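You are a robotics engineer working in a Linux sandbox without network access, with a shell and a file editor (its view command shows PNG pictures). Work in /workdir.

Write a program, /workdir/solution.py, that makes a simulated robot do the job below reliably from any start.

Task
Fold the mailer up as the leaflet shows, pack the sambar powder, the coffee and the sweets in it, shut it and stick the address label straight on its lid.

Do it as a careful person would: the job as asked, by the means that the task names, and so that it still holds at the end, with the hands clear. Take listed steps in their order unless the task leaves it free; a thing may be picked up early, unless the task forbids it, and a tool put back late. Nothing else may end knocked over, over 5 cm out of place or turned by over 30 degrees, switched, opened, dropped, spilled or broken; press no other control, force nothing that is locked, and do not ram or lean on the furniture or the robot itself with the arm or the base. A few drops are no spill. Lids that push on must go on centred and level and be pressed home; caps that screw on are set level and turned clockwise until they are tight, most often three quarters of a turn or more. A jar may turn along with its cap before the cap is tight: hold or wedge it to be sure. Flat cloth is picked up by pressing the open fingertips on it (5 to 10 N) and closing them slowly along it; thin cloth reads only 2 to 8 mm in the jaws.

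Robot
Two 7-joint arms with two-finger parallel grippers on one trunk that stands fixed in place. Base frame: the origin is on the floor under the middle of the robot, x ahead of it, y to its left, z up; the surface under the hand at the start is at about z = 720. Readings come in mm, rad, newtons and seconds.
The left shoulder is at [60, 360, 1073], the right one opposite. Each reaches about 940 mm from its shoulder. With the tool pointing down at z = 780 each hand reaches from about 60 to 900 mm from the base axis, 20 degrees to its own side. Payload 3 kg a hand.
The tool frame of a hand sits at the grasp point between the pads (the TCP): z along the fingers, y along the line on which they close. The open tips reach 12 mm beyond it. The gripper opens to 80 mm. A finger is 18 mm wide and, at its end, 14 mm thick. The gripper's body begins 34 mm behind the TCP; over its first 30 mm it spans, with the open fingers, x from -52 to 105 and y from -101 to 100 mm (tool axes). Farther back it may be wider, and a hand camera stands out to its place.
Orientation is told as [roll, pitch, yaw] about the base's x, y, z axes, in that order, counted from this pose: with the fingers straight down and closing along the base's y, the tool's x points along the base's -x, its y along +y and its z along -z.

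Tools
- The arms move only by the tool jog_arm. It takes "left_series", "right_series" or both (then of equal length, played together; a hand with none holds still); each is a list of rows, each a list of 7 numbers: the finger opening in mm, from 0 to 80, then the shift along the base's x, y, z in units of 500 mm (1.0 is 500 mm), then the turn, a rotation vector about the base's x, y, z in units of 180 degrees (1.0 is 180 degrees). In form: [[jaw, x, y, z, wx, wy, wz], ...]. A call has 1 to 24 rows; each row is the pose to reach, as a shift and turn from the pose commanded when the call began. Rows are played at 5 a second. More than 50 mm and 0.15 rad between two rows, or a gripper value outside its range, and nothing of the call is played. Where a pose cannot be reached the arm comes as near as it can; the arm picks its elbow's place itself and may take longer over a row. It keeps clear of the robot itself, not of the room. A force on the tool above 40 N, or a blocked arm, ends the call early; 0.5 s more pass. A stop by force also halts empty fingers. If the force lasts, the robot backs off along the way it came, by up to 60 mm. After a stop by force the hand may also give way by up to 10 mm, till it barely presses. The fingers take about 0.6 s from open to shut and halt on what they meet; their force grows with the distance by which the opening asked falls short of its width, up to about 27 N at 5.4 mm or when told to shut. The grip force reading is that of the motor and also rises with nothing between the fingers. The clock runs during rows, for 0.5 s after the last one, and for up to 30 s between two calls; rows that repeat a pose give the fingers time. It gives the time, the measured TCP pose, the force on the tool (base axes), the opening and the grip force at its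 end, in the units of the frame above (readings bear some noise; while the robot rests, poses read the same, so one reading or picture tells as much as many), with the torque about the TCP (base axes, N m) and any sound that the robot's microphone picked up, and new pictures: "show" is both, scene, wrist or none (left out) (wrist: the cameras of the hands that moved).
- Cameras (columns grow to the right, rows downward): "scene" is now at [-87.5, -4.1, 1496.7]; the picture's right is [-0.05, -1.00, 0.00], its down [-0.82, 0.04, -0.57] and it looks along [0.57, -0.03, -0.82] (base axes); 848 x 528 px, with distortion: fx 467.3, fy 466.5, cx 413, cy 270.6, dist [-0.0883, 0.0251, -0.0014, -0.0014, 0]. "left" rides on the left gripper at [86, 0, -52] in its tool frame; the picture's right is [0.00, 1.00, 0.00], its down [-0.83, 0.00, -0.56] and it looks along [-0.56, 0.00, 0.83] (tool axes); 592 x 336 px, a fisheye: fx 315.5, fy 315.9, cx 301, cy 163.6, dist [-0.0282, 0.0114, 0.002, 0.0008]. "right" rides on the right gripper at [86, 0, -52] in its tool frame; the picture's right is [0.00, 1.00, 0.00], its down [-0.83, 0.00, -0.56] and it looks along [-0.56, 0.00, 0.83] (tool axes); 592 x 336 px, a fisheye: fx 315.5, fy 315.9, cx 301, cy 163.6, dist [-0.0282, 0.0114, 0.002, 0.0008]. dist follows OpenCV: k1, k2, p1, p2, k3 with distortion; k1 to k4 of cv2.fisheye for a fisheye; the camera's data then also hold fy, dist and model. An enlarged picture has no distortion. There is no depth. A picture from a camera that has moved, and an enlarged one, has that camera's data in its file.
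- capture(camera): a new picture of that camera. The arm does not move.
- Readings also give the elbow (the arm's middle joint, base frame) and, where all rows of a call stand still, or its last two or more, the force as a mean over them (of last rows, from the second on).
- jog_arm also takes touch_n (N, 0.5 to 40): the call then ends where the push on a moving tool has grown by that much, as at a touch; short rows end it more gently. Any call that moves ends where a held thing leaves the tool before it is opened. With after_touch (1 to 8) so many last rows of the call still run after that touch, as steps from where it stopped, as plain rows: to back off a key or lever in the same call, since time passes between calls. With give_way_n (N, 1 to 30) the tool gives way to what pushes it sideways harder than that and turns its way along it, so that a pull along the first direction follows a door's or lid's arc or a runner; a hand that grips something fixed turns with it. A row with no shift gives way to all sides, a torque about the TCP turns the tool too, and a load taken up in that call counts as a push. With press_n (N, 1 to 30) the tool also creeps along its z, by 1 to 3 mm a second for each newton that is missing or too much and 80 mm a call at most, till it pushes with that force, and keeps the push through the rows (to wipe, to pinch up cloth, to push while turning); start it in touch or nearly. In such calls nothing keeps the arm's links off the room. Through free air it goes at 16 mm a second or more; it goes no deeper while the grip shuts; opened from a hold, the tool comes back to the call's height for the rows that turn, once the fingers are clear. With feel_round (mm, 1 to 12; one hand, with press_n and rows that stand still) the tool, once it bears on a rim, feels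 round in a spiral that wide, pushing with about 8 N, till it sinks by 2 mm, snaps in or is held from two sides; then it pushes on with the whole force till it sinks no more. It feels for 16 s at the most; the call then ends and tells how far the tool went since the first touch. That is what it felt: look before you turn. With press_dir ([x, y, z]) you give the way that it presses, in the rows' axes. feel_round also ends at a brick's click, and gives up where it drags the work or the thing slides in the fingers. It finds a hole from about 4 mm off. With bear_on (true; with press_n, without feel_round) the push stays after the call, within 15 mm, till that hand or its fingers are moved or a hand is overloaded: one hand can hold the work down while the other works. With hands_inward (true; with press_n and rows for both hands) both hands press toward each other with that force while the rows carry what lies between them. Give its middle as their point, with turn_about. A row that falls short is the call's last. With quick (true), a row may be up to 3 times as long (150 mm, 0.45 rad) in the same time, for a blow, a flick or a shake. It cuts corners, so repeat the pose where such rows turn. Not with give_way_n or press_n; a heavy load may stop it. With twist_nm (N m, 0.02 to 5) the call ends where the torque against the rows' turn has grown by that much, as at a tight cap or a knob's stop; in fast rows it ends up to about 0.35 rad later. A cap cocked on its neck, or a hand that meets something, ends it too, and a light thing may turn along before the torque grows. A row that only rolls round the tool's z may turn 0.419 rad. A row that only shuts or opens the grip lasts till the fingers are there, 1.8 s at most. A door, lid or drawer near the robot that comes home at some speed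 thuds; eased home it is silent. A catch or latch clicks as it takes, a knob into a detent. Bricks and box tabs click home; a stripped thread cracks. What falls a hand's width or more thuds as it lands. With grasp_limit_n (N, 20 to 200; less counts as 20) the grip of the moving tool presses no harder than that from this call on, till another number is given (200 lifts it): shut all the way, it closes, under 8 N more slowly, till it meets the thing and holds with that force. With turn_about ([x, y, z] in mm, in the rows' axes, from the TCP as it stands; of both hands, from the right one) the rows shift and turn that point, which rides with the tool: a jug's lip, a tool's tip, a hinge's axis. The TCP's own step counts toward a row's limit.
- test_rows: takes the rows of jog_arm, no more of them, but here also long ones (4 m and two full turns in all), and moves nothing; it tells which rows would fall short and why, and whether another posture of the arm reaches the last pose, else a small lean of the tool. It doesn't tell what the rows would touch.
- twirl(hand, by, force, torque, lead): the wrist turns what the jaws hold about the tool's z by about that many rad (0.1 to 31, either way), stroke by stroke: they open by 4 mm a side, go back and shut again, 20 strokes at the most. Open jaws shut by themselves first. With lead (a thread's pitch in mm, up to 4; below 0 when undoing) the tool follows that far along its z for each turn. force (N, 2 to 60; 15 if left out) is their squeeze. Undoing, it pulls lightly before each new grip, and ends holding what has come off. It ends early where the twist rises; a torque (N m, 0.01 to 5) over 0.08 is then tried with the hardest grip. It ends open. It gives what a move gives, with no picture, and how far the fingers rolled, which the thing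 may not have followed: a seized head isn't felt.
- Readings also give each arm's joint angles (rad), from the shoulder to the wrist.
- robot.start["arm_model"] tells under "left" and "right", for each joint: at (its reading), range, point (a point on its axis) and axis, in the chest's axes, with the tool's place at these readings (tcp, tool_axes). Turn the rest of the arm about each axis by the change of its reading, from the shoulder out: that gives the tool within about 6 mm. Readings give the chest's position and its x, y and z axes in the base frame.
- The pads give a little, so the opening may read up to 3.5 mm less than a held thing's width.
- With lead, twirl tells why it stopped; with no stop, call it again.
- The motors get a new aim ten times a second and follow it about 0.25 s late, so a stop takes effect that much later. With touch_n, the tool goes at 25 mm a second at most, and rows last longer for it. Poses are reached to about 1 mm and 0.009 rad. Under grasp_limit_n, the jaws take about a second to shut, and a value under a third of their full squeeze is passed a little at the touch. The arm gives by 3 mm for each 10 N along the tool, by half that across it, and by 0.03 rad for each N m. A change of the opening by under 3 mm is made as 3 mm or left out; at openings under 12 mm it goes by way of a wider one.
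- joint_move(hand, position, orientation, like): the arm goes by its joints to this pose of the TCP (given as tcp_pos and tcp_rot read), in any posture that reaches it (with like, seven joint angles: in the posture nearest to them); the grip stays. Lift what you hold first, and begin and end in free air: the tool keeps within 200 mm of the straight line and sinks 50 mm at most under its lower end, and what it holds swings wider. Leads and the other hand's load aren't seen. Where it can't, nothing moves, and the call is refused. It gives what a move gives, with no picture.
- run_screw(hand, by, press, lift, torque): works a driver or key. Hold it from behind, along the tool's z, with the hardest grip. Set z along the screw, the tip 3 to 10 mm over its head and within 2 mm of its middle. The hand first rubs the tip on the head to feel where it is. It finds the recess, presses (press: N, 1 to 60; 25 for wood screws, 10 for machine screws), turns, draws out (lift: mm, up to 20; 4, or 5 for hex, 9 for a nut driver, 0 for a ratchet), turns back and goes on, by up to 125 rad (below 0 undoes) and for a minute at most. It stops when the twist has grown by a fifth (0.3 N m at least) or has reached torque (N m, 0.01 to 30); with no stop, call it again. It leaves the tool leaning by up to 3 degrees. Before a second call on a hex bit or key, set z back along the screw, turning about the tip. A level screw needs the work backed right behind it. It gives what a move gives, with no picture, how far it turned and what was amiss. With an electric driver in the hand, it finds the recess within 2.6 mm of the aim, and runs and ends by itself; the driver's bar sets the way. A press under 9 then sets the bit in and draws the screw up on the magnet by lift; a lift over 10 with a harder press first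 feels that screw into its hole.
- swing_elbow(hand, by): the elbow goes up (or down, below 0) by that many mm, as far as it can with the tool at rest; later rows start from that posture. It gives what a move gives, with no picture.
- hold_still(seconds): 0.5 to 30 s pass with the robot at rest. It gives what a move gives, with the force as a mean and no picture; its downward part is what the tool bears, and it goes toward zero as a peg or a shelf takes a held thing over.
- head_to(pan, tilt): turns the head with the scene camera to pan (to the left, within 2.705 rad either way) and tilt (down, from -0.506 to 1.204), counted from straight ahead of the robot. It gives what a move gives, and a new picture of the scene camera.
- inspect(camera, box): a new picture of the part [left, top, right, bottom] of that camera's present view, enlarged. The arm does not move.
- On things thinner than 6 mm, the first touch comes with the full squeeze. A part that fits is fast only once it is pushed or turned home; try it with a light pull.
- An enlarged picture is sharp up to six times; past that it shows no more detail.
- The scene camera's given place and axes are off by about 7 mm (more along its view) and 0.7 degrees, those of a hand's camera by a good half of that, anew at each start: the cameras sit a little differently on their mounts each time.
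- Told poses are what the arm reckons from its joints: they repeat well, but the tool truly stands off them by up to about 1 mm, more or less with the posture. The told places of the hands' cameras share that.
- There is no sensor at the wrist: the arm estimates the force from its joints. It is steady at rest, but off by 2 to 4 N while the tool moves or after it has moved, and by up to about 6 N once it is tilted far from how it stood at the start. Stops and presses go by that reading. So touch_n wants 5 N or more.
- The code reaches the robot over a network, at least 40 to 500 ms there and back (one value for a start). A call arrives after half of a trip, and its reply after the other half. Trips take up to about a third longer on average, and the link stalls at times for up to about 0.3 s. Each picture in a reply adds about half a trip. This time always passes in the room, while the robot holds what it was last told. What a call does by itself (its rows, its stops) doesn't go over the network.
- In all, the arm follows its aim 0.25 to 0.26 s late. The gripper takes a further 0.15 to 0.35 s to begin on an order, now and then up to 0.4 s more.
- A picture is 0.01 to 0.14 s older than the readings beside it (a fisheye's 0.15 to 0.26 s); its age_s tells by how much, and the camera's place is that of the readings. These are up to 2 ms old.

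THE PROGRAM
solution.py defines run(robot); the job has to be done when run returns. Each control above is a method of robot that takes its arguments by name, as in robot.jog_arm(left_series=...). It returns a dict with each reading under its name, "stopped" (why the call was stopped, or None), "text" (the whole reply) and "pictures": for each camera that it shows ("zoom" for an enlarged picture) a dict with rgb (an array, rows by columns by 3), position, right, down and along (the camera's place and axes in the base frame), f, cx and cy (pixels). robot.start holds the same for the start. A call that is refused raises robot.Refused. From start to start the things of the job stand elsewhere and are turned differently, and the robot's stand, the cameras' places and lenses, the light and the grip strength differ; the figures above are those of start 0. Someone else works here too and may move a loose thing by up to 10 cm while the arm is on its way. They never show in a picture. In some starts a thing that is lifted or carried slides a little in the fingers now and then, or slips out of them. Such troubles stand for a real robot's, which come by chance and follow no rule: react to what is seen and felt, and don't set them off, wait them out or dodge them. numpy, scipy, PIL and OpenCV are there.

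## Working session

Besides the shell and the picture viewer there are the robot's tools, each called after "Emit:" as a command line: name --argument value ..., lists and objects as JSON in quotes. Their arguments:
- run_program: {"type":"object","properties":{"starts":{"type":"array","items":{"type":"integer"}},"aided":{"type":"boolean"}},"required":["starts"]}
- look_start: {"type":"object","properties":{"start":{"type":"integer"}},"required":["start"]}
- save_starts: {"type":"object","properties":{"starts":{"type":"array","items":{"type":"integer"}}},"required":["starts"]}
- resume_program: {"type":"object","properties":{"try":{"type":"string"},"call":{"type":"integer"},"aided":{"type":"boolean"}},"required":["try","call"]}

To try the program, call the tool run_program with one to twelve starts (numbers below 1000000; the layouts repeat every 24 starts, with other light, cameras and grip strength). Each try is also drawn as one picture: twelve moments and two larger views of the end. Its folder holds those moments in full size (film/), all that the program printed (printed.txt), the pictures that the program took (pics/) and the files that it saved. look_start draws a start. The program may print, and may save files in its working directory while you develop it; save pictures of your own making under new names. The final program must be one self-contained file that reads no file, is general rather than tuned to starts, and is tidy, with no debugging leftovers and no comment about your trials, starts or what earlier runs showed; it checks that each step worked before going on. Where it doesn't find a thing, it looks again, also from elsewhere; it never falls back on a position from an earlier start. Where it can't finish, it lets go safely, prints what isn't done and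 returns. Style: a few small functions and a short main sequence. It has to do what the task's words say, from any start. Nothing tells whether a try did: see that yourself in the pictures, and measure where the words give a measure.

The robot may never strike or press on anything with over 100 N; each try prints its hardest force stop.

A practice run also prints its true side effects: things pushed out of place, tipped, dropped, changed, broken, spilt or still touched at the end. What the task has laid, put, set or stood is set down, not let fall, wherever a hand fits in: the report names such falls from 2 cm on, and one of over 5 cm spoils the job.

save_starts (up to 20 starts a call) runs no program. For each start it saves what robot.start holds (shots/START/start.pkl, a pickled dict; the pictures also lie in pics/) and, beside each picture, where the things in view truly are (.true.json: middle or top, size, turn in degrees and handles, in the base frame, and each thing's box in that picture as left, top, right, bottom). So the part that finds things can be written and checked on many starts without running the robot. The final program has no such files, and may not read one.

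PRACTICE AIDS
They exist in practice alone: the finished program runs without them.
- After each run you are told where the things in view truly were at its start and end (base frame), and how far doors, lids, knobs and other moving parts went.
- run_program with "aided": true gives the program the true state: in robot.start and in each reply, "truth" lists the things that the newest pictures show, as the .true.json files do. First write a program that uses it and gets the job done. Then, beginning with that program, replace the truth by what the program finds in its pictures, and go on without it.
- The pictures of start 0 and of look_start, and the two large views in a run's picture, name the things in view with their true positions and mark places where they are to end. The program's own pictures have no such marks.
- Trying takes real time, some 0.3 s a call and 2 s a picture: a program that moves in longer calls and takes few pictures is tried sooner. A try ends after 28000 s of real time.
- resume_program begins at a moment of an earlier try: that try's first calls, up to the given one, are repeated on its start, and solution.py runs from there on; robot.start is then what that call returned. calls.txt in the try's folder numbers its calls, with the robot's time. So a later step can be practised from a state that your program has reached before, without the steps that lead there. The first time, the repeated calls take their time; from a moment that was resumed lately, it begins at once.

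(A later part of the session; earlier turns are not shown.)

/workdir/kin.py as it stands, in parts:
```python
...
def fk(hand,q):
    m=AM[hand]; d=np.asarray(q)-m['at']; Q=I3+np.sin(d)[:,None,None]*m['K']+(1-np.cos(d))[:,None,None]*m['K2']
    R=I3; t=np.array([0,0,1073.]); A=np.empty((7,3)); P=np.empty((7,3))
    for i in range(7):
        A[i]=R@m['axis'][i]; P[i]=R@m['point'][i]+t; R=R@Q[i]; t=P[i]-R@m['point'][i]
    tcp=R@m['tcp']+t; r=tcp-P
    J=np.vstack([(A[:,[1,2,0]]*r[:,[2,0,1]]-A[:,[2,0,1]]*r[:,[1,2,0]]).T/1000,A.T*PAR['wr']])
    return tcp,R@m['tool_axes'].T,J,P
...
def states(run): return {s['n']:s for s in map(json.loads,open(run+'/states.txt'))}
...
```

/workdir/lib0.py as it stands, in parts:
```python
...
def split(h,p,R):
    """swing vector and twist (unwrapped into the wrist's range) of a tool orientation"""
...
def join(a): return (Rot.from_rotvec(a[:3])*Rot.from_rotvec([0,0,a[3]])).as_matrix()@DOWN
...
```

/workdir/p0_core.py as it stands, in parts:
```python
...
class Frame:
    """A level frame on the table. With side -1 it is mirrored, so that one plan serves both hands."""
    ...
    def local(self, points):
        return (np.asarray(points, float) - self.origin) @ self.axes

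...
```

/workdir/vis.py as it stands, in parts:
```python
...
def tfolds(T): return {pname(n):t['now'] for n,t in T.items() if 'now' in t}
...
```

Emit:
run_program --starts '[29,24,26,27]' --aided true

```text
start 29: the program ran to its end; ended at 541 s after 283 calls; force stops 0; side effects: none; picture: runs/071_start29/film.png
truly, at the start (base frame, mm): mailer middle [489.0, -22.0, 721.0], turned -83.0 degrees; sambar powder middle [494.0, 397.0, 738.0], turned -135.0 degrees; mailer inside top [493.0, -22.0, 723.0], turned -83.0 degrees; coffee middle [558.0, 342.0, 738.0], turned -131.0 degrees; sweets middle [623.0, 287.0, 738.0], turned -127.0 degrees; address label middle [505.0, -467.0, 795.0], turned -46.0 degrees; mailer right back ear middle [590.0, -124.0, 721.0], turned to 0.0 degrees (shut 90.0, open 0.0); mailer right wall top middle [510.0, -187.0, 721.0], turned to 0.0 degrees (shut 90.0, open 0.0); mailer right outer wall middle [505.0, -149.0, 721.0], turned to -0.0 degrees (shut 90.0, open 0.0); mailer right inner wall middle [515.0, -224.0, 721.0], turned to 0.0 degrees (shut 90.0, open 0.0); mailer right lid wing middle [677.0, -107.0, 721.0], turned to 0.0 degrees (shut 90.0, open 0.0); mailer back wall middle [577.0, -11.0, 721.0], turned to -0.0 degrees (shut 90.0, open 0.0); mailer right front ear middle [417.0, -146.0, 721.0], turned to -0.0 degrees (shut 90.0, open 0.0); mailer lid middle [663.0, 0.0, 721.0], turned to -0.0 degrees (shut 90.0, open 0.0); mailer left inner wall middle [464.0, 179.0, 721.0], turned to 0.0 degrees (shut 90.0, open 0.0); mailer front wall middle [402.0, -34.0, 721.0], turned to 0.0 degrees (shut 90.0, open 0.0)
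truly, at the end (base frame, mm): mailer middle [470.0, 19.0, 721.0], turned -87.0 degrees; sambar powder middle [494.0, 397.0, 738.0], turned -135.0 degrees; mailer inside top [474.0, 20.0, 723.0], turned -87.0 degrees; coffee middle [558.0, 342.0, 738.0], turned -131.0 degrees; sweets middle [623.0, 287.0, 738.0], turned -127.0 degrees; address label middle [505.0, -467.0, 795.0], turned -46.0 degrees; mailer right wall top middle [477.0, -116.0, 779.0], turned to 53.8 degrees (shut 90.0, open 0.0); mailer left lid wing middle [520.0, 130.0, 843.0], turned to 1.1 degrees (shut 90.0, open 0.0); mailer right lid wing middle [531.0, -85.0, 843.0], turned to 0.0 degrees (shut 90.0, open 0.0); mailer right inner wall middle [475.0, -83.0, 792.0], turned to 58.2 degrees (shut 90.0, open 0.0); mailer left wall top middle [465.0, 109.0, 791.0], turned to 81.0 degrees (shut 90.0, open 0.0); mailer right outer wall middle [476.0, -96.0, 749.0], turned to 51.3 degrees (shut 90.0, open 0.0); mailer left outer wall middle [465.0, 113.0, 756.0], turned to 89.7 degrees (shut 90.0, open 0.0); mailer right front ear middle [445.0, -73.0, 755.0], turned to 87.5 degrees (shut 90.0, open 0.0); mailer left inner wall middle [465.0, 106.0, 758.0], turned to 98.4 degrees (shut 90.0, open 0.0); mailer left back ear middle [496.0, 111.0, 755.0], turned to 89.5 degrees (shut 90.0, open 0.0)
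truly, parts that move: mailer right back ear turns from 90 (shut) to 0 (open) degrees: 0 at the start, -20.9 to 158 on the way, 89.5 at the end; mailer right wall top turns from 90 (shut) to 0 (open) degrees: 0 at the start, 0 to 98.4 on the way, 53.8 at the end; mailer right outer wall turns from 90 (shut) to 0 (open) degrees: -0 at the start, -0.5 to 90.4 on the way, 51.3 at the end; mailer right inner wall turns from 90 (shut) to 0 (open) degrees: 0 at the start, 0 to 103.1 on the way, 58.2 at the end; mailer right lid wing turns from 90 (shut) to 0 (open) degrees: 0 at the start, 0 to 0 on the way, 0 at the end; mailer back wall turns from 90 (shut) to 0 (open) degrees: -0 at the start, -0 to 145.4 on the way, 89 at the end; mailer right front ear turns from 90 (shut) to 0 (open) degrees: -0 at the start, -0 to 150.8 on the way, 87.5 at the end; mailer lid turns from 90 (shut) to 0 (open) degrees: -0 at the start, -0 to 10.6 on the way, 0.2 at the end

start 24: the program ran to its end; ended at 333 s after 191 calls; force stops 0; side effects: none; picture: runs/071_start24/film.png
truly, at the start (base frame, mm): mailer middle [494.0, -84.0, 721.0], turned -129.0 degrees; sambar powder middle [461.0, 183.0, 738.0], turned 35.0 degrees; mailer inside top [497.0, -86.0, 723.0], turned -129.0 degrees; coffee middle [407.0, 249.0, 738.0], turned 39.0 degrees; sweets middle [354.0, 314.0, 738.0], turned 43.0 degrees; address label middle [454.0, -413.0, 795.0], turned -104.0 degrees; parcel goods board middle [407.0, 249.0, 724.0], turned 39.0 degrees; mailer lid middle [630.0, -195.0, 721.0], turned to -0.0 degrees (shut 90.0, open 0.0); mailer back wall middle [562.0, -140.0, 721.0], turned to -0.0 degrees (shut 90.0, open 0.0); mailer right lid wing middle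 [561.0, -278.0, 721.0], turned to 0.0 degrees (shut 90.0, open 0.0); mailer tuck flap middle [694.0, -247.0, 721.0], turned to -0.0 degrees (shut 90.0, open 0.0); mailer right back ear middle [489.0, -227.0, 721.0], turned to 0.0 degrees (shut 90.0, open 0.0); mailer left lid wing middle [697.0, -111.0, 721.0], turned to 0.0 degrees (shut 90.0, open 0.0); mailer left front ear middle [498.0, 60.0, 721.0], turned to -0.0 degrees (shut 90.0, open 0.0); mailer left back ear middle [633.0, -50.0, 721.0], turned to 0.0 degrees (shut 90.0, open 0.0); mailer left inner wall middle [622.0, 74.0, 721.0], turned to 0.0 degrees (shut 90.0, open 0.0)
truly, at the end (base frame, mm): mailer middle [529.0, -82.0, 721.0], turned -108.0 degrees; sambar powder middle [461.0, 183.0, 738.0], turned 35.0 degrees; mailer inside top [533.0, -83.0, 723.0], turned -108.0 degrees; coffee middle [407.0, 249.0, 738.0], turned 39.0 degrees; sweets middle [354.0, 314.0, 738.0], turned 43.0 degrees; address label middle [454.0, -413.0, 795.0], turned -104.0 degrees; mailer tuck flap middle [641.0, -118.0, 916.0], turned to 0.8 degrees (shut 90.0, open 0.0); mailer left lid wing middle [649.0, -8.0, 837.0], turned to 1.1 degrees (shut 90.0, open 0.0); mailer lid middle [617.0, -110.0, 837.0], turned to 0.3 degrees (shut 90.0, open 0.0); mailer right inner wall middle [467.0, -276.0, 722.0], turned to -0.1 degrees (shut 90.0, open 0.0); mailer right lid wing middle [584.0, -213.0, 837.0], turned to 0.0 degrees (shut 90.0, open 0.0); mailer right front ear middle [436.0, -172.0, 754.0], turned to 0.0 degrees (shut 90.0, open 0.0); mailer right wall top middle [478.0, -240.0, 722.0], turned to -0.0 degrees (shut 90.0, open 0.0); label feeder middle [494.0, -423.0, 757.0], turned -104.0 degrees; mailer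 right outer wall middle [490.0, -204.0, 722.0], turned to 0.1 degrees (shut 90.0, open 0.0); mailer right back ear middle [559.0, -211.0, 752.0], turned to -9.2 degrees (shut 90.0, open 0.0)
truly, parts that move: mailer lid turns from 90 (shut) to 0 (open) degrees: -0 at the start, -0 to 10.5 on the way, 0.3 at the end; mailer back wall turns from 90 (shut) to 0 (open) degrees: -0 at the start, -0 to 145.8 on the way, 71.7 at the end; mailer right lid wing turns from 90 (shut) to 0 (open) degrees: 0 at the start, 0 to 0 on the way, 0 at the end; mailer tuck flap turns from 90 (shut) to 0 (open) degrees: -0 at the start, -0 to 2.2 on the way, 0.8 at the end; mailer right back ear turns from 90 (shut) to 0 (open) degrees: 0 at the start, -22.1 to 0 on the way, -9.2 at the end; mailer left lid wing turns from 90 (shut) to 0 (open) degrees: 0 at the start, 0 to 1.3 on the way, 1.1 at the end; mailer left front ear turns from 90 (shut) to 0 (open) degrees: -0 at the start, -0 to 151.7 on the way, 88.1 at the end; mailer left back ear turns from 90 (shut) to 0 (open) degrees: 0 at the start, -22.1 to 145.4 on the way, 83.7 at the end

start 26: the program ran to its end; ended at 733 s after 420 calls; force stops 1, the hardest at 40 N; side effects: none; picture: runs/071_start26/film.png
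truly, at the start (base frame, mm): mailer middle [481.0, 63.0, 721.0], turned -83.0 degrees; sambar powder middle [364.0, 361.0, 738.0], turned 4.0 degrees; mailer inside top [485.0, 63.0, 723.0], turned -83.0 degrees; coffee middle [353.0, 446.0, 738.0], turned 8.0 degrees; sweets middle [342.0, 530.0, 738.0], turned 12.0 degrees; address label middle [490.0, -301.0, 795.0], turned -78.0 degrees; mailer right lid wing middle [667.0, -24.0, 721.0], turned to 0.0 degrees (shut 90.0, open 0.0); mailer right back ear middle [581.0, -40.0, 721.0], turned to 0.0 degrees (shut 90.0, open 0.0); mailer lid middle [655.0, 83.0, 721.0], turned to -0.0 degrees (shut 90.0, open 0.0); mailer back wall middle [569.0, 73.0, 721.0], turned to -0.0 degrees (shut 90.0, open 0.0); mailer right outer wall middle [496.0, -64.0, 721.0], turned to -0.0 degrees (shut 90.0, open 0.0); parcel goods board middle [353.0, 446.0, 724.0], turned 8.0 degrees; mailer right wall top middle [500.0, -102.0, 721.0], turned to 0.0 degrees (shut 90.0, open 0.0); mailer tuck flap middle [738.0, 92.0, 721.0], turned to -0.0 degrees (shut 90.0, open 0.0); mailer right inner wall middle [504.0, -139.0, 721.0], turned to 0.0 degrees (shut 90.0, open 0.0); mailer left lid wing middle [643.0, 190.0, 721.0], turned to 0.0 degrees (shut 90.0, open 0.0)
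truly, at the end (base frame, mm): mailer middle [489.0, -29.0, 721.0], turned -90.0 degrees; sambar powder middle [485.0, -75.0, 732.0], turned 1.0 degrees; mailer inside top [493.0, -29.0, 723.0], turned -90.0 degrees; coffee middle [485.0, 17.0, 732.0], turned 0.0 degrees; sweets middle [491.0, -30.0, 732.0], turned 0.0 degrees; address label middle [490.0, -301.0, 795.0], turned -78.0 degrees; mailer right lid wing middle [544.0, -136.0, 843.0], turned to 0.0 degrees (shut 90.0, open 0.0); label feeder middle [530.0, -292.0, 757.0], turned -78.0 degrees; mailer left lid wing middle [544.0, 79.0, 843.0], turned to 1.1 degrees (shut 90.0, open 0.0); mailer left wall top middle [489.0, 61.0, 791.0], turned to 80.5 degrees (shut 90.0, open 0.0); mailer right wall top middle [489.0, -119.0, 790.0], turned to 94.0 degrees (shut 90.0, open 0.0); mailer right outer wall middle [489.0, -122.0, 756.0], turned to 89.6 degrees (shut 90.0, open 0.0); mailer left outer wall middle [489.0, 65.0, 756.0], turned to 89.7 degrees (shut 90.0, open 0.0); mailer left front ear middle [460.0, 61.0, 754.0], turned to 89.5 degrees (shut 90.0, open 0.0); mailer right front ear middle [459.0, -119.0, 754.0], turned to 89.5 degrees (shut 90.0, open 0.0); mailer left inner wall middle [489.0, 58.0, 758.0], turned to 98.8 degrees (shut 90.0, open 0.0)
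truly, parts that move: mailer right lid wing turns from 90 (shut) to 0 (open) degrees: 0 at the start, 0 to 0 on the way, 0 at the end; mailer right back ear turns from 90 (shut) to 0 (open) degrees: 0 at the start, -19.5 to 158.1 on the way, 89.5 at the end; mailer lid turns from 90 (shut) to 0 (open) degrees: -0 at the start, -0.1 to 10.7 on the way, 0.2 at the end; mailer back wall turns from 90 (shut) to 0 (open) degrees: -0 at the start, -0 to 144.8 on the way, 89.4 at the end; mailer right outer wall turns from 90 (shut) to 0 (open) degrees: -0 at the start, -0.6 to 90.4 on the way, 89.6 at the end; mailer right wall top turns from 90 (shut) to 0 (open) degrees: 0 at the start, 0 to 99.2 on the way, 94 at the end; mailer tuck flap turns from 90 (shut) to 0 (open) degrees: -0 at the start, -0 to 3 on the way, 1.3 at the end; mailer right inner wall turns from 90 (shut) to 0 (open) degrees: 0 at the start, 0 to 107.1 on the way, 85.4 at the end

start 27: the program ran to its end; ended at 245 s after 153 calls; force stops 1, the hardest at 40 N; side effects: none; picture: runs/071_start27/film.png
truly, at the start (base frame, mm): mailer middle [375.0, 193.0, 721.0], turned -90.0 degrees; sambar powder middle [432.0, 492.0, 738.0], turned -36.0 degrees; mailer inside top [379.0, 193.0, 723.0], turned -90.0 degrees; coffee middle [478.0, 563.0, 738.0], turned -32.0 degrees; sweets middle [524.0, 635.0, 738.0], turned -28.0 degrees; address label middle [338.0, -176.0, 795.0], turned -120.0 degrees; mailer right back ear middle [463.0, 80.0, 721.0], turned to 0.0 degrees (shut 90.0, open 0.0); mailer right lid wing middle [551.0, 87.0, 721.0], turned to 0.0 degrees (shut 90.0, open 0.0); mailer right outer wall middle [376.0, 65.0, 721.0], turned to -0.0 degrees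 (shut 90.0, open 0.0); mailer right wall top middle [376.0, 27.0, 721.0], turned to 0.0 degrees (shut 90.0, open 0.0); mailer right inner wall middle [376.0, -10.0, 721.0], turned to 0.0 degrees (shut 90.0, open 0.0); mailer back wall middle [463.0, 194.0, 721.0], turned to -0.0 degrees (shut 90.0, open 0.0); mailer lid middle [550.0, 195.0, 721.0], turned to -0.0 degrees (shut 90.0, open 0.0); mailer right front ear middle [288.0, 79.0, 721.0], turned to -0.0 degrees (shut 90.0, open 0.0); parcel goods board middle [478.0, 563.0, 724.0], turned -32.0 degrees; mailer tuck flap middle [633.0, 195.0, 721.0], turned to -0.0 degrees (shut 90.0, open 0.0)
truly, at the end (base frame, mm): mailer middle [359.0, 188.0, 722.0], turned -132.0 degrees; sambar powder middle [432.0, 492.0, 738.0], turned -36.0 degrees; mailer inside top [362.0, 186.0, 723.0], turned -132.0 degrees; coffee middle [478.0, 563.0, 738.0], turned -32.0 degrees; sweets middle [524.0, 635.0, 738.0], turned -28.0 degrees; address label middle [338.0, -176.0, 795.0], turned -120.0 degrees; mailer right lid wing middle [396.0, 11.0, 801.0], turned to 0.0 degrees (shut 90.0, open 0.0); mailer left front ear middle [389.0, 314.0, 754.0], turned to 0.7 degrees (shut 90.0, open 0.0); label feeder middle [373.0, -196.0, 757.0], turned -120.0 degrees; mailer tuck flap middle [515.0, 49.0, 855.0], turned to -2.7 degrees (shut 90.0, open 0.0); mailer left inner wall middle [495.0, 340.0, 722.0], turned to 0.0 degrees (shut 90.0, open 0.0); mailer left wall top middle [470.0, 312.0, 722.0], turned to -0.0 degrees (shut 90.0, open 0.0); mailer left outer wall middle [445.0, 284.0, 722.0], turned to 0.0 degrees (shut 90.0, open 0.0); mailer lid middle [468.0, 91.0, 801.0], turned to 0.5 degrees (shut 90.0, open 0.0);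 mailer right back ear middle [342.0, 51.0, 743.0], turned to 0.0 degrees (shut 90.0, open 0.0); mailer left back ear middle [494.0, 221.0, 743.0], turned to 1.0 degrees (shut 90.0, open 0.0)
truly, parts that move: mailer right back ear turns from 90 (shut) to 0 (open) degrees: 0 at the start, 0 to 0 on the way, 0 at the end; mailer right lid wing turns from 90 (shut) to 0 (open) degrees: 0 at the start, 0 to 0 on the way, 0 at the end; mailer right outer wall turns from 90 (shut) to 0 (open) degrees: -0 at the start, -0 to -0 on the way, 0 at the end; mailer right wall top turns from 90 (shut) to 0 (open) degrees: 0 at the start, 0 to 0.1 on the way, 0.1 at the end; mailer right inner wall turns from 90 (shut) to 0 (open) degrees: 0 at the start, 0 to 0 on the way, 0 at the end; mailer back wall turns from 90 (shut) to 0 (open) degrees: -0 at the start, -0 to 76.5 on the way, 40.8 at the end; mailer lid turns from 90 (shut) to 0 (open) degrees: -0 at the start, -0 to 10.5 on the way, 0.5 at the end; mailer right front ear turns from 90 (shut) to 0 (open) degrees: -0 at the start, -0 to -0 on the way, 0 at the end
```

```bash
cd /workdir; ./lg 071 | cut -c1-230
```

```text
== 071_start24
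## 0 find the blank @2
## 1 make room round it @28
[33]  t=27 Q0.96 M(494 -84 -129)
[42]  t=46 Q0.96 M(519 -99 -98)
## 2 fold the front wall @42
[51] f t=53 Q0.96 M(519 -99 -98)
[57] ?f t=61 Q0.91 M(519 -100 -98)
[66] ?f t=79 Q0.72 M(523 -100 -98) f=28 LFE=-4
[76] ?f t=107 Q0.95 M(524 -101 -97) f=78 LFE=1
## 3 fold the back wall @76
[87] b t=122 Q0.96 M(524 -101 -97)
[94] ?f t=133 Q0.89 M(522 -102 -97) f=90 LFE=-3
[114] ?b t=177 Q0.84 M(519 -99 -97) f=78 b=56 l=4 t=3 LFE=0 LBE=3 LW=4
[124] ?b t=212 Q0.90 M(520 -98 -97) b=86 t=-0 RBE=-9 LBE=-10 LW=1
## 4 fold the left side @124
[133] LBE,LFE,LO,LT t=221 Q0.90 M(520 -98 -97)
[140] ?f t=232 Q0.83 M(519 -99 -97) f=90 b=81 RW=-6
[148] ?f t=240 Q0.77 M(530 -80 -108) l=1 RW=-8/0
[157] ?LBE t=263 Q0.72 M(530 -80 -108) b=71 t=-5 RBE=-13 RW=-1 LBE=81
[165] ?LFE t=280 Q0.69 M(530 -80 -108) LFE=88
  [166] || left SHORT: row 9 (row 9: the arm is stretched; short by 14.0 mm and 0.017 rad)
  [166] >> Could not fold the left side: a pose is out of reach
  [167] || left SHORT: row 1 (row 1: the arm is stretched; short by 8.0 mm and 0.0 rad)
[179] LBE,LFE,LO,LT t=304 Q0.77 M(530 -81 -108) f=78 t=-12
[186] ?f t=316 Q0.70 M(529 -82 -108) f=90
  [187] || left SHORT: row 9 (row 9: the arm is stretched; short by 15.0 mm and 0.017 rad)
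  [187] >> Could not fold the left side: a pose is out of reach
  [188] || left SHORT: row 1 (row 1: the arm is stretched; short by 8.0 mm and 0.0 rad)
GAVE UP
== 071_start26
## 0 find the blank @2
## 1 make room round it @28
[33]  t=31 Q0.96 M(482 63 -83)
[42]  t=50 Q0.96 M(490 42 -92)
## 2 fold the front wall @42
[51] f t=57 Q0.96 M(490 42 -92)
[57] ?f t=66 Q0.95 M(490 42 -92) ERR(-0.3 -1.1 0.3)
[66] ?f t=84 Q0.84 M(496 42 -92) ERR(0.4 -1.5 0.5) f=27 LFE=-3
[76] ?f t=112 Q0.97 M(495 41 -90) ERR(0.4 -1.2 0.5) f=78 LFE=0
## 3 fold the back wall @76
[86] b t=124 Q0.97 M(495 41 -90) ERR(0.4 -1.1 0.5)
[93] ?f t=135 Q0.90 M(496 41 -90) f=90
[113] ?b t=183 Q0.80 M(492 42 -91) f=78 b=58 RBE=4 LW=4
[123] ?b t=216 Q0.89 M(492 43 -91) b=85 RBE=-7 LBE=-8 LW=0
## 4 fold the left side @123
[133] LBE,LFE,LO,LT t=229 Q0.89 M(492 43 -91)
[140] ?f t=241 Q0.80 M(493 41 -91) ERR(0.0 -1.2 -0.2) f=90 b=80
[148] ?f t=251 Q0.79 M(490 40 -96)
[157] ?LBE t=274 Q0.76 M(490 39 -96) b=69 t=6 LBE=83
[165] ?LFE t=292 Q0.75 M(490 40 -96) LFE=88 LT=-3
[173] ?b t=312 Q0.76 M(490 39 -96) b=83 l=4 t=0 RW=-4 LI=3
[184] ?LO t=334 Q0.72 M(489 39 -96) RFE=-3 RW=-11/0 LO=43 LI=10/1
  [189] || heard: click, click
[195] ?LO t=358 Q0.83 M(489 40 -96) ERR(-0.4 -1.2 0.1) b=86 RW=-11/0 LBE=90 LO=89 LT=114 LI=60
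## 5 fold the right side @197
[207] RBE,RFE,RO,RT t=376 Q0.86 M(489 39 -96) ERR(-0.4 -1.4 0.3) RFE=0 RW=0 LT=114/81 LI=60/99
[214] ?f t=389 Q0.79 M(490 39 -96) LT=114/81 LI=60/99
[222] ?f t=399 Q0.76 M(490 170 -99) RBE=-4 LT=114/81 LI=60/99
[231] ?RBE t=421 Q0.73 M(490 170 -99) ERR(0.2 -1.1 -0.1) RBE=92 LT=114/81 LI=60/99
[239] ?RFE t=438 Q0.74 M(490 170 -99) ERR(0.4 -1.2 0.0) RFE=86 RT=3 LT=114/81 LI=60/99
[250] ?RO t=460 Q0.73 M(490 170 -99) ERR(0.4 -1.2 0.1) l=0 RO=44 RT=7 LT=114/81 LI=60/99
  [254] || heard: click, click
[261] ?RO t=484 Q0.68 M(490 170 -99) ERR(-0.1 -1.7 -0.1) l=5 RBE=88 RO=90 RT=116 RI=83 LT=114/81 LI=60/99
[269] ?f t=496 Q0.74 M(490 -29 -90) RFE=92 LFE=85 LT=114/81 LI=60/99
## 6 pack the sambar powder @271
[282]  t=519 Q0.87 M(490 -29 -90) RT=116/94 LFE=81/90 LT=114/81 LI=60/99
   [286] sambar z27 0.84 err(0.4 -1.1 -89.5) top27
   [289] sambar z27 0.86 err(0.4 -1.1 -89.5) top27
   [289] sambar z18 0.88 err(0.4 -7.6 -89.5) top27
   [299] sambar z21 0.75 err(-0.2 -0.6 89.8) top21
## 7 pack the coffee @300
[309]  t=560 Q0.85 M(490 -29 -90) RFE=86 RT=116/94 LT=114/81 LI=60/99
   [313] coffee z27 0.85 err(-1.2 -1.0 -89.5) top27
   [316] coffee z27 0.74 err(-0.2 -1.0 -89.5) top27
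   [316] coffee z18 0.85 err(-0.2 -7.5 -89.5) top27
  [318] STOP stopped in row 2 (left hand): the force on the tool passed its limit at 40 N (the readings are from after the 
  [318] >> Could not pack the coffee: stopped in row 2 (left hand): the force on the tool passed its limit at 40 N (the readings are from after the stop); the commanded pose is now the measured one
[331]  t=590 Q0.85 M(490 -29 -90) RFE=82/90 RT=116/94 LFE=83/90 LT=114/81 LI=60/99
   [335] coffee z27 0.84 err(-0.6 -1.6 -90.0) top27
   [338] coffee z27 0.74 err(0.4 -1.6 -89.5) top27
   [338] coffee z18 0.85 err(0.4 -8.1 -90.0) top27
   [348] coffee z21 0.50 err(0.5 -13.7 89.3) top21
## 8 pack the sweets @349
[358]  t=631 Q0.83 M(490 -29 -90) ERR(-0.3 -1.1 0.3) RT=116/94 LFE=85 LT=114/80 LI=60/99
   [362] sweets z27 0.95 err(0.1 -0.9 -90.0) top27
   [365] sweets z27 0.88 err(0.1 -0.9 -89.5) top27
   [365] sweets z18 0.86 err(1.1 -6.9 -89.5) top27
   [376] sweets z21 0.69 err(0.7 -0.6 -89.7) top21
## 9 fold the right wing @377
[387] RW t=675 Q0.83 M(490 -29 -90) ERR(-0.3 -1.3 0.3) RFE=87 RT=116/94 LFE=81/90 LT=114/80 LI=60/99
[394] ?f t=686 Q0.61 M(490 -29 -90) f=115/90 b=90 l=-0 RFE=91 RT=116/94 LFE=79/90 LW=3 LT=114/80 LI=60/99
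  [394] >> Could not fold the right wing: the front panel stands at 115 degrees, not 90
[408] RW t=706 Q0.81 M(490 -29 -90) ERR(-0.2 -1.4 0.1) f=106 l=3 RT=116/94 LFE=87 LT=114/80 LI=60/99
[415] ?f t=717 Q0.67 M(490 -29 -90) ERR(-0.1 -1.2 -0.2) f=115/90 RT=116/94 LT=114/80 LI=60/99
  [415] >> Could not fold the right wing: the front panel stands at 115 degrees, not 90
GAVE UP
== 071_start27
## 0 find the blank @2
## 1 make room round it @28
[33]  t=27 Q0.98 M(375 193 -90)
[42]  t=45 Q0.93 M(447 144 -98)
## 2 fold the front wall @42
[51] f t=51 Q0.91 M(447 144 -98)
[57] ?f t=60 Q0.94 M(447 144 -98)
[66] ?f t=77 Q0.87 M(450 144 -98)
  [66] >> Could not fold the front wall: the front panel stands at 0 degrees, not 32
[81] f t=99 Q0.92 M(451 144 -98)
[87] ?f t=107 Q0.94 M(451 143 -98)
[96] ?f t=125 Q0.85 M(454 143 -98) f=28
[106] ?f t=151 Q0.94 M(453 143 -97) f=79
## 3 fold the back wall @106
[116] b t=163 Q0.94 M(454 143 -97)
[123] ?f t=174 Q0.86 M(454 143 -97) f=90
  [136] STOP stopped in row 13 (left hand): the force on the tool passed its limit at 40 N (the readings are from after the
  [136] || the left forearm leant on something, up to 17 N
  [136] >> Could not fold the back wall: stopped in row 13 (left hand): the force on the tool passed its limit at 40 N (the readings are from after the stop); the commanded pose is now the measured one
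[149] b t=227 Q0.34 M(454 143 -97) ERR(-32.7 -99.7 -34.7)
  [149] >> Could not fold the back wall: the mailer is not to be made out
GAVE UP
== 071_start29
## 0 find the blank @2
## 1 make room round it @28
[33]  t=31 Q0.96 M(489 -22 -83)
[42]  t=50 Q0.93 M(490 -30 -89)
## 2 fold the front wall @42
[51] f t=58 Q0.93 M(490 -30 -89)
[57] ?f t=66 Q0.89 M(491 -30 -89)
[66] ?f t=85 Q0.67 M(495 -30 -89) f=28 LFE=-3
[76] ?f t=113 Q0.93 M(497 -30 -88) f=78 LFE=0
## 3 fold the back wall @76
[86] b t=126 Q0.94 M(497 -30 -88)
[93] ?f t=138 Q0.88 M(496 -31 -88) f=90
[113] ?b t=184 Q0.86 M(493 -29 -88) ERR(0.7 1.4 -0.1) f=78 b=58 t=4 LW=4
[123] ?b t=219 Q0.90 M(493 -30 -88) b=86 t=1 RBE=-10 LBE=-10 LW=1
## 4 fold the left side @123
[133] LBE,LFE,LO,LT t=232 Q0.91 M(492 -29 -88)
[140] ?f t=244 Q0.86 M(491 -31 -88) f=90 b=82 RFE=3 RW=-3 LT=-3 LI=3
[148] ?f t=253 Q0.85 M(481 -70 -87)
[157] ?LBE t=275 Q0.77 M(481 -70 -87) b=69 t=21 LBE=83
[165] ?LFE t=292 Q0.75 M(481 -70 -87) t=7 RW=1 LFE=88
[173] ?b t=310 Q0.78 M(481 -70 -87) b=85 l=3 t=0 RW=-9/0
[184] ?LO t=332 Q0.80 M(481 -70 -87) RW=-7/0 LO=44 LI=11/1
  [189] || heard: click, click
[195] ?LO t=357 Q0.84 M(481 -70 -87) RBE=-7 RW=-1 LFE=83/90 LBE=95 LO=89 LT=114 LI=62
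## 5 fold the right side @197
[208] RBE,RFE,RO,RT t=380 Q0.85 M(481 -70 -87) RFE=0 LFE=83/90 LT=114/81 LI=62/98
[215] ?f t=392 Q0.78 M(481 -70 -87) LFE=82/90 LT=114/81 LI=62/98
[223] ?f t=401 Q0.77 M(470 20 -87) LFE=84 LT=114/81 LI=62/98
[232] ?RBE t=424 Q0.75 M(470 20 -87) RBE=92 LT=114/81 LI=62/98
[240] ?RFE t=442 Q0.77 M(470 20 -87) ERR(1.1 0.1 0.1) b=88 RFE=87 LT=114/81 LI=62/98
[251] ?RO t=463 Q0.71 M(470 20 -87) RO=46 RT=3 LFE=77/90 LT=114/81 LI=62/98
  [257] >> Could not fold the right side: the tabs have not clicked home
[271] RBE,RFE,RO,RT t=505 Q0.69 M(470 20 -87) RFE=66/90 RBE=-5 RO=128/90 RT=-1/71 RI=1/103 LFE=83/90 LT=114/81 LI=62/98
[278] ?f t=517 Q0.39 M(470 20 -87) RFE=66/88 LFE=83/90 LT=114/81 LI=62/98
  [278] >> Could not fold the right side: the mailer is not to be made out
GAVE UP
```

```bash
cd /workdir && cat jq.py; sed -n '132,140p' runs/071_start27/calls.txt | cut -c1-300; python3 - <<'E' 2>&1 | tail -22
from kin import *
S=states('runs/071_start27')
for n in (123,125,127,128,129,130,131,132,133,134,135,136):
    s=S[n]; M=Frame(*s['extra']['M']); print(n,M.local(s['left'][0]).round(),np.array(s['q']['left']),M.local(fk('left',s['q']['left'])[3][5]).round())
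E
ls runs/071_start27/film; sed -n '316,320p' runs/071_start26/calls.txt | cut -c1-300
```

```text
import sys,json,glob,numpy as np
d=glob.glob('/workdir/runs/'+sys.argv[1]+'*')[0]; h=sys.argv[2]; last=None
for l in open(d+'/states.txt'):
    s=json.loads(l); q=np.round(s['q'][h],2)
    if last is None or abs(q-last).max()>float(sys.argv[3] if len(sys.argv)>3 else 0.15): print(s['n'],q,np.round(s['elbow'][h]),np.round(s[h][0])); last=q
132 200.3 s jog_arm
133 202.1 s jog_arm
134 207.5 s jog_arm
135 208.7 s jog_arm
136 212.0 s jog_arm
137 213.6 s jog_arm
138 217.1 s jog_arm
139 218.7 s jog_arm
140 223.3 s jog_arm
123 [-31. -55.  48.] [ 0.26  0.31  0.21  2.73  0.16  0.07 -1.4 ] [ -63. -142.  256.]
125 [-48. -55.  85.] [-0.69  0.34  1.02  2.78  0.46  0.13 -1.86] [ -96. -139.  288.]
127 [-32. -55.  52.] [ 0.19  0.31  0.27  2.74  0.16  0.07 -1.42] [ -66. -142.  257.]
128 [-11. -26.  25.] [ 0.1   0.47  0.36  2.53  0.55  0.26 -0.22] [-46. -83. 241.]
129 [-11. -26.  18.] [ 0.11  0.48  0.35  2.53  0.54  0.24 -0.21] [-45. -83. 237.]
130 [-11. -26.  18.] [ 0.11  0.48  0.35  2.53  0.54  0.24 -0.21] [-45. -83. 237.]
131 [-11. -26.  18.] [ 0.11  0.48  0.34  2.53  0.54  0.24 -0.21] [-45. -83. 236.]
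132 [-11. -26.  18.] [ 0.11  0.48  0.34  2.53  0.54  0.24 -0.21] [-45. -83. 236.]
133 [-11. -26. 128.] [ 0.1   0.12  0.35  2.61  0.52  0.52 -0.12] [-55. -86. 340.]
134 [-189.   -0.   12.] [-0.2   0.48  0.26  2.56  0.4   0.14 -2.06] [-184.  -77.  227.]
135 [-189.   -0.    8.] [-0.2   0.48  0.25  2.56  0.39  0.14 -2.06] [-185.  -77.  227.]
136 [-189.   -0.    8.] [-0.19  0.48  0.24  2.56  0.38  0.15 -2.06] [-186.  -75.  228.]
00_0s.png
01_11s.png
02_22s.png
03_39s.png
04_60s.png
05_82s.png
06_98s.png
07_123s.png
08_152s.png
09_182s.png
10_207s.png
11_245s.png
316 572.0 s capture
317 574.5 s jog_arm
318 576.9 s jog_arm
319 578.6 s jog_arm
320 580.9 s jog_arm
```

View /workdir/runs/071_start27/film.png

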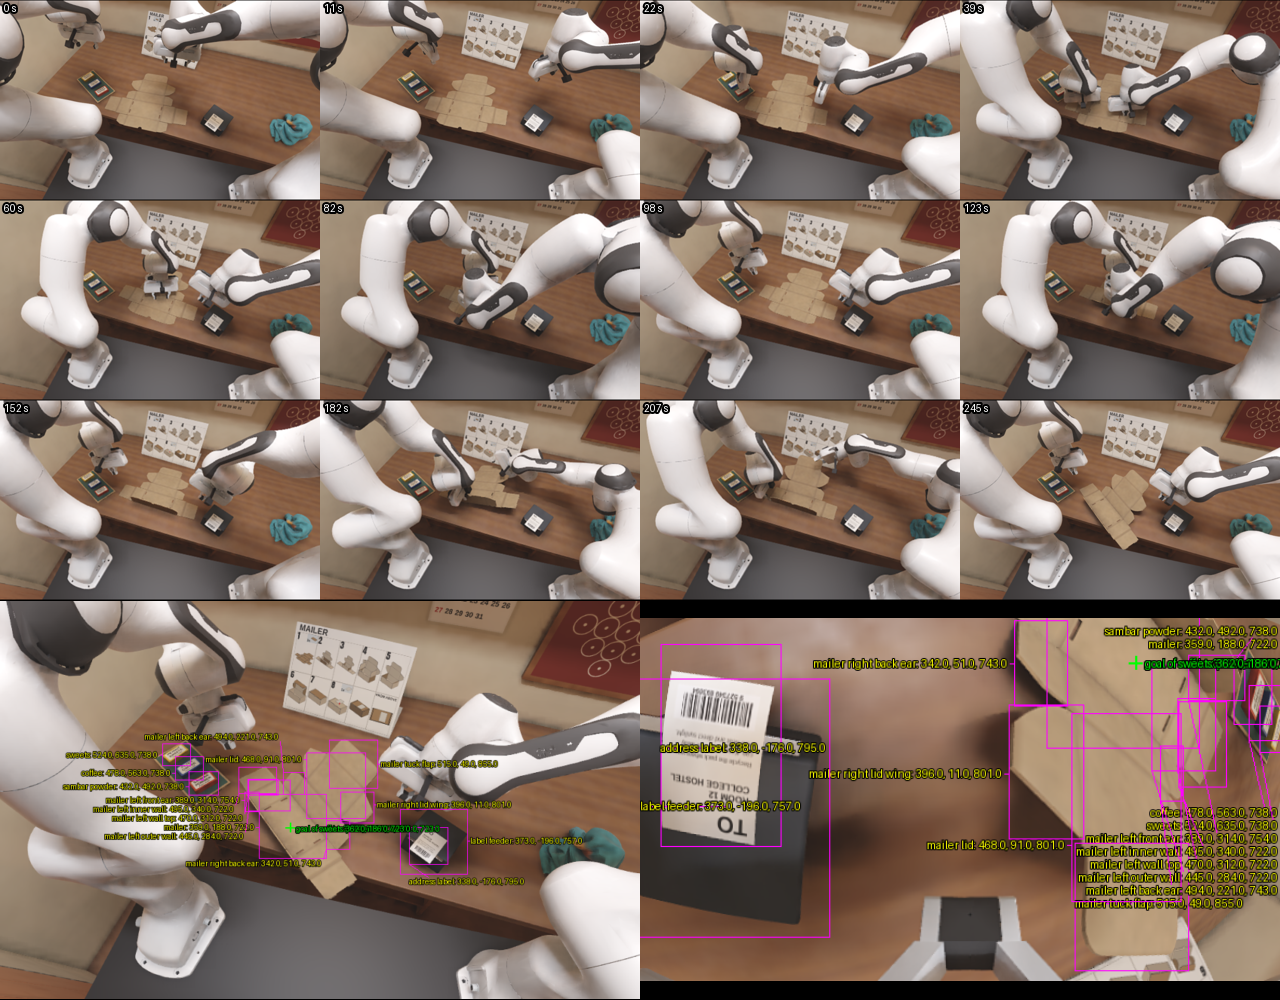

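```bash
cd /workdir && python3 - <<'E' 2>&1 | tail -32
from kin import *
S=states('runs/071_start26')
for n in (289,290,291,292,316,317,318,319,338,339,340,341):
    s=S[n]; print(n,np.array(s['left'][0]).round(1),s['left'][2],np.array(s['q']['left']),np.round(s['elbow']['left']))
for run in ('071_start26','071_start24','071_start29'):
  S=states('runs/'+run)
  for n in (105,106):
    s=S[n]; M=Frame(*s['extra']['M']); print(n,M.local(s['left'][0]).round(),np.array(s['q']['left']))
E
cat runs/071_start26/printed.txt | tail -5; ls runs/071_start26; grep -h "leant" runs/*/log.txt | cut -c1-120 | sort | uniq | head
```

```text
289 [364.  361.4 837.4] 72.0 [ 1.97  0.63 -1.58  2.94  1.4   0.6  -0.86] [  64.  156. 1328.]
290 [370.5 361.8 741.4] 72.0 [ 1.45  0.8  -0.97  2.75  1.88  0.61 -1.19] [ 160.  112. 1261.]
291 [370.5 361.8 741.4] 0.0 [ 1.45  0.8  -0.97  2.75  1.87  0.61 -1.18] [ 160.  113. 1261.]
292 [370.5 361.8 771.4] 0.0 [ 1.53  0.7  -1.09  2.8   1.74  0.57 -1.11] [ 142.  131. 1291.]
316 [353.1 444.8 837.4] 72.0 [ 1.7   0.49 -1.62  2.94  1.31  0.48 -1.03] [ 123.  206. 1354.]
317 [359.4 446.6 741.4] 72.0 [ 1.04  0.69 -0.9   2.74  1.85  0.51 -1.45] [ 237.  185. 1284.]
318 [358.7 446.  742. ] 43.8 [ 1.04  0.69 -0.9   2.74  1.86  0.51 -1.46] [ 237.  185. 1285.]
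319 [358.7 446.  742. ] 43.8 [ 1.04  0.69 -0.9   2.74  1.86  0.51 -1.46] [ 237.  185. 1285.]
338 [351.6 444.5 837.4] 72.0 [ 1.71  0.48 -1.63  2.95  1.32  0.48 -1.04] [ 122.  208. 1355.]
339 [357.9 446.3 741.4] 72.0 [ 1.05  0.69 -0.9   2.74  1.87  0.51 -1.45] [ 236.  184. 1284.]
340 [357.9 446.3 741.4] 0.0 [ 1.05  0.69 -0.9   2.74  1.86  0.51 -1.44] [ 236.  184. 1284.]
341 [357.9 446.3 771.4] 0.0 [ 1.11  0.56 -1.    2.8   1.71  0.43 -1.36] [ 212.  207. 1318.]
105 [-189.    0.    8.] [ 0.02  0.53  0.26  2.48  0.35  0.11 -1.68]
106 [-189.    0.    8.] [ 0.02  0.53  0.26  2.48  0.35  0.11 -1.68]
105 [-189.    0.   12.] [ 0.1   0.69  0.35  2.17 -0.21  0.27 -1.13]
106 [-189.    0.    8.] [ 0.1   0.69  0.34  2.16 -0.21  0.27 -1.12]
105 [-189.    0.    8.] [ 0.23  0.55  0.22  2.44  0.41  0.1  -1.53]
106 [-189.    0.    8.] [ 0.23  0.55  0.22  2.44  0.41  0.1  -1.53]
calls.txt
film
film.png
log.txt
pics
printed.txt
room.npy
solution.py
states.txt
truth.txt
  [136] || the left forearm leant on something, up to 17 N
  [184] || the left forearm leant on something, up to 10 N
[130] leant t=243 |l F(-1 1 7) g2.7 |r F(4 -2 3) g11.7 | BW=84 FW=90 LBE=-8 RBE=90 RFE=90 RIW=113 ROW=90 RWT=67 M(471 -1
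[56] : t=134.6 |l p(-26 134 29) e(0.0 0.0 0.0) F(0.3 3.1 0.2) g50.0 |r p(150 300 162) e(-0.3 -0.2 0.1) F(1.0 1.9 0.4) g0
[57] press: t=136.0 |l p(-28 137 30) e(0.0 0.0 0.0) F(0.9 2.9 0.4) g50.0 |r p(150 300 162) e(-0.3 -0.1 0.0) F(1.1 1.4 0.
[60] preload: t=143.0 |l p(-28 137 30) e(-0.0 0.1 0.1) F(1.2 2.5 -0.1) g50.0 |r p(17 302 13) e(0.8 2.1 0.5) F(2.4 7.2 0.
[61] lifted: t=147.2 |l p(-28 135 30) e(0.1 -1.1 0.4) F(-1.2 -1.1 2.9) g50.0 |r p(18 266 68) e(1.7 0.9 -0.6) F(4.3 5.5 -
```

```bash
cd /workdir && cat mv.py; ls runs/071_start29/pics | tail -12 | tr '\n' ' '; python3 - <<'E' 2>&1 | tail -32
from kin import *
for run,ns in (('071_start29',range(251,258)),('071_start26',range(250,257)),('071_start29',range(184,191))):
  S=states('runs/'+run)
  h='right' if ns[0]>200 else 'left'
  for n in ns[2:6:3]:
    s=S[n]; M=Frame(*s['extra']['M']); print(n,M.local(s[h][0]).round(),np.array(s['q'][h]))
for run,n in (('071_start29',251),('071_start26',250),('071_start29',184),('071_start26',184),('071_start29',271),('071_start29',278)):
    T={x['name']:x for l in open('runs/'+run+'/truth.txt') for t in [json.loads(l)] if n-5<t['n']<=n for x in t['truth']}
    print(run,n,{''.join(w[0] for w in k.split()):round(v) for k,v in tfolds(T).items() if abs(v)>2},T['mailer']['centre'],T['mailer']['yaw'],np.round(states('runs/'+run)[n]['extra']['M'],1))
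E
```

```text
import sys
from tools import *
import argparse
a=argparse.ArgumentParser(); a.add_argument('sel',nargs='*'); a.add_argument('-r'); a.add_argument('-c',type=int,default=3); a.add_argument('-w',type=int,default=560); a.add_argument('-o',default='v/a.png'); a.add_argument('-f',action='store_true')
a.add_argument('-n',type=int); a=a.parse_args()
r=glob.glob('/workdir/runs/'+a.r+'*')[0] if a.r else lastrun()
P=sorted(glob.glob(r+('/film/*.png' if a.f else '/pics/*.png')))
if not a.f: P=[p for p in P if not os.path.basename(p).startswith('000')]
if a.n: P=P[-a.n:]
if a.sel:
    Q=[]
    for s in a.sel:
        if ':' in s:
            lo,hi=[int(x) if x else None for x in s.split(':')]; Q+=P[lo:hi]
        else: Q+=[p for p in P if s in os.path.basename(p)]
    P=Q
print(r,[os.path.basename(p) for p in P]); montage(P,a.o,min(a.c,len(P)),a.w)
310_right.json 310_right.png 312_left.json 312_left.png 313_zoom.json 313_zoom.png 318_right.json 318_right.png 320_left.json 320_left.png 321_zoom.json 321_zoom.png 253 [ 85. -12.  40.] [-0.65  1.24  1.19  2.23 -1.52  1.08  1.45]
256 [ 90. -12.  33.] [-0.65  1.22  1.18  2.24 -1.52  1.06  1.44]
252 [ 84. -12.  40.] [-0.24  1.4   1.24  1.86 -1.5   1.2   1.74]
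255 [ 90. -12.  33.] [-0.25  1.4   1.23  1.87 -1.5   1.2   1.73]
186 [-84. -12.  40.] [ 1.46  0.72 -0.67  2.18  0.9   0.55  0.15]
189 [-90. -12.  33.] [ 1.44  0.71 -0.65  2.19  0.9   0.53  0.14]
071_start29 251 {'lfe': 90, 'li': 98, 'lo': 90, 'lt': 81, 'f': 90, 'lbe': 90, 'b': 89} [470.0, 19.0, 722.0] -87.0 [470.4  20.  -86.8]
071_start26 250 {'lfe': 90, 'li': 99, 'lo': 90, 'lt': 81, 'f': 90, 'lbe': 90, 'b': 89} [489.0, 170.0, 722.0] -99.0 [490.3 170.2 -99.1]
071_start29 184 {'f': 90, 'rbe': -8, 'b': 83} [481.0, -70.0, 721.0] -87.0 [480.9 -69.8 -87.2]
071_start26 184 {'f': 90, 'rbe': -7, 'b': 82} [489.0, 40.0, 722.0] -96.0 [489.5  39.  -96.2]
071_start29 271 {'rt': 71, 'lt': 81, 'ro': 90, 'lo': 90, 'rfe': 90, 'lfe': 90, 'ri': 103, 'li': 98} [470.0, 19.0, 721.0] -87.0 [470.1  19.7 -86.9]
071_start29 278 {'lfe': 90, 'li': 98, 'lo': 90, 'lt': 81, 'f': 90, 'lbe': 90, 'b': 89, 'rfe': 88} [470.0, 19.0, 721.0] -87.0 [470.1  19.7 -86.9]
```

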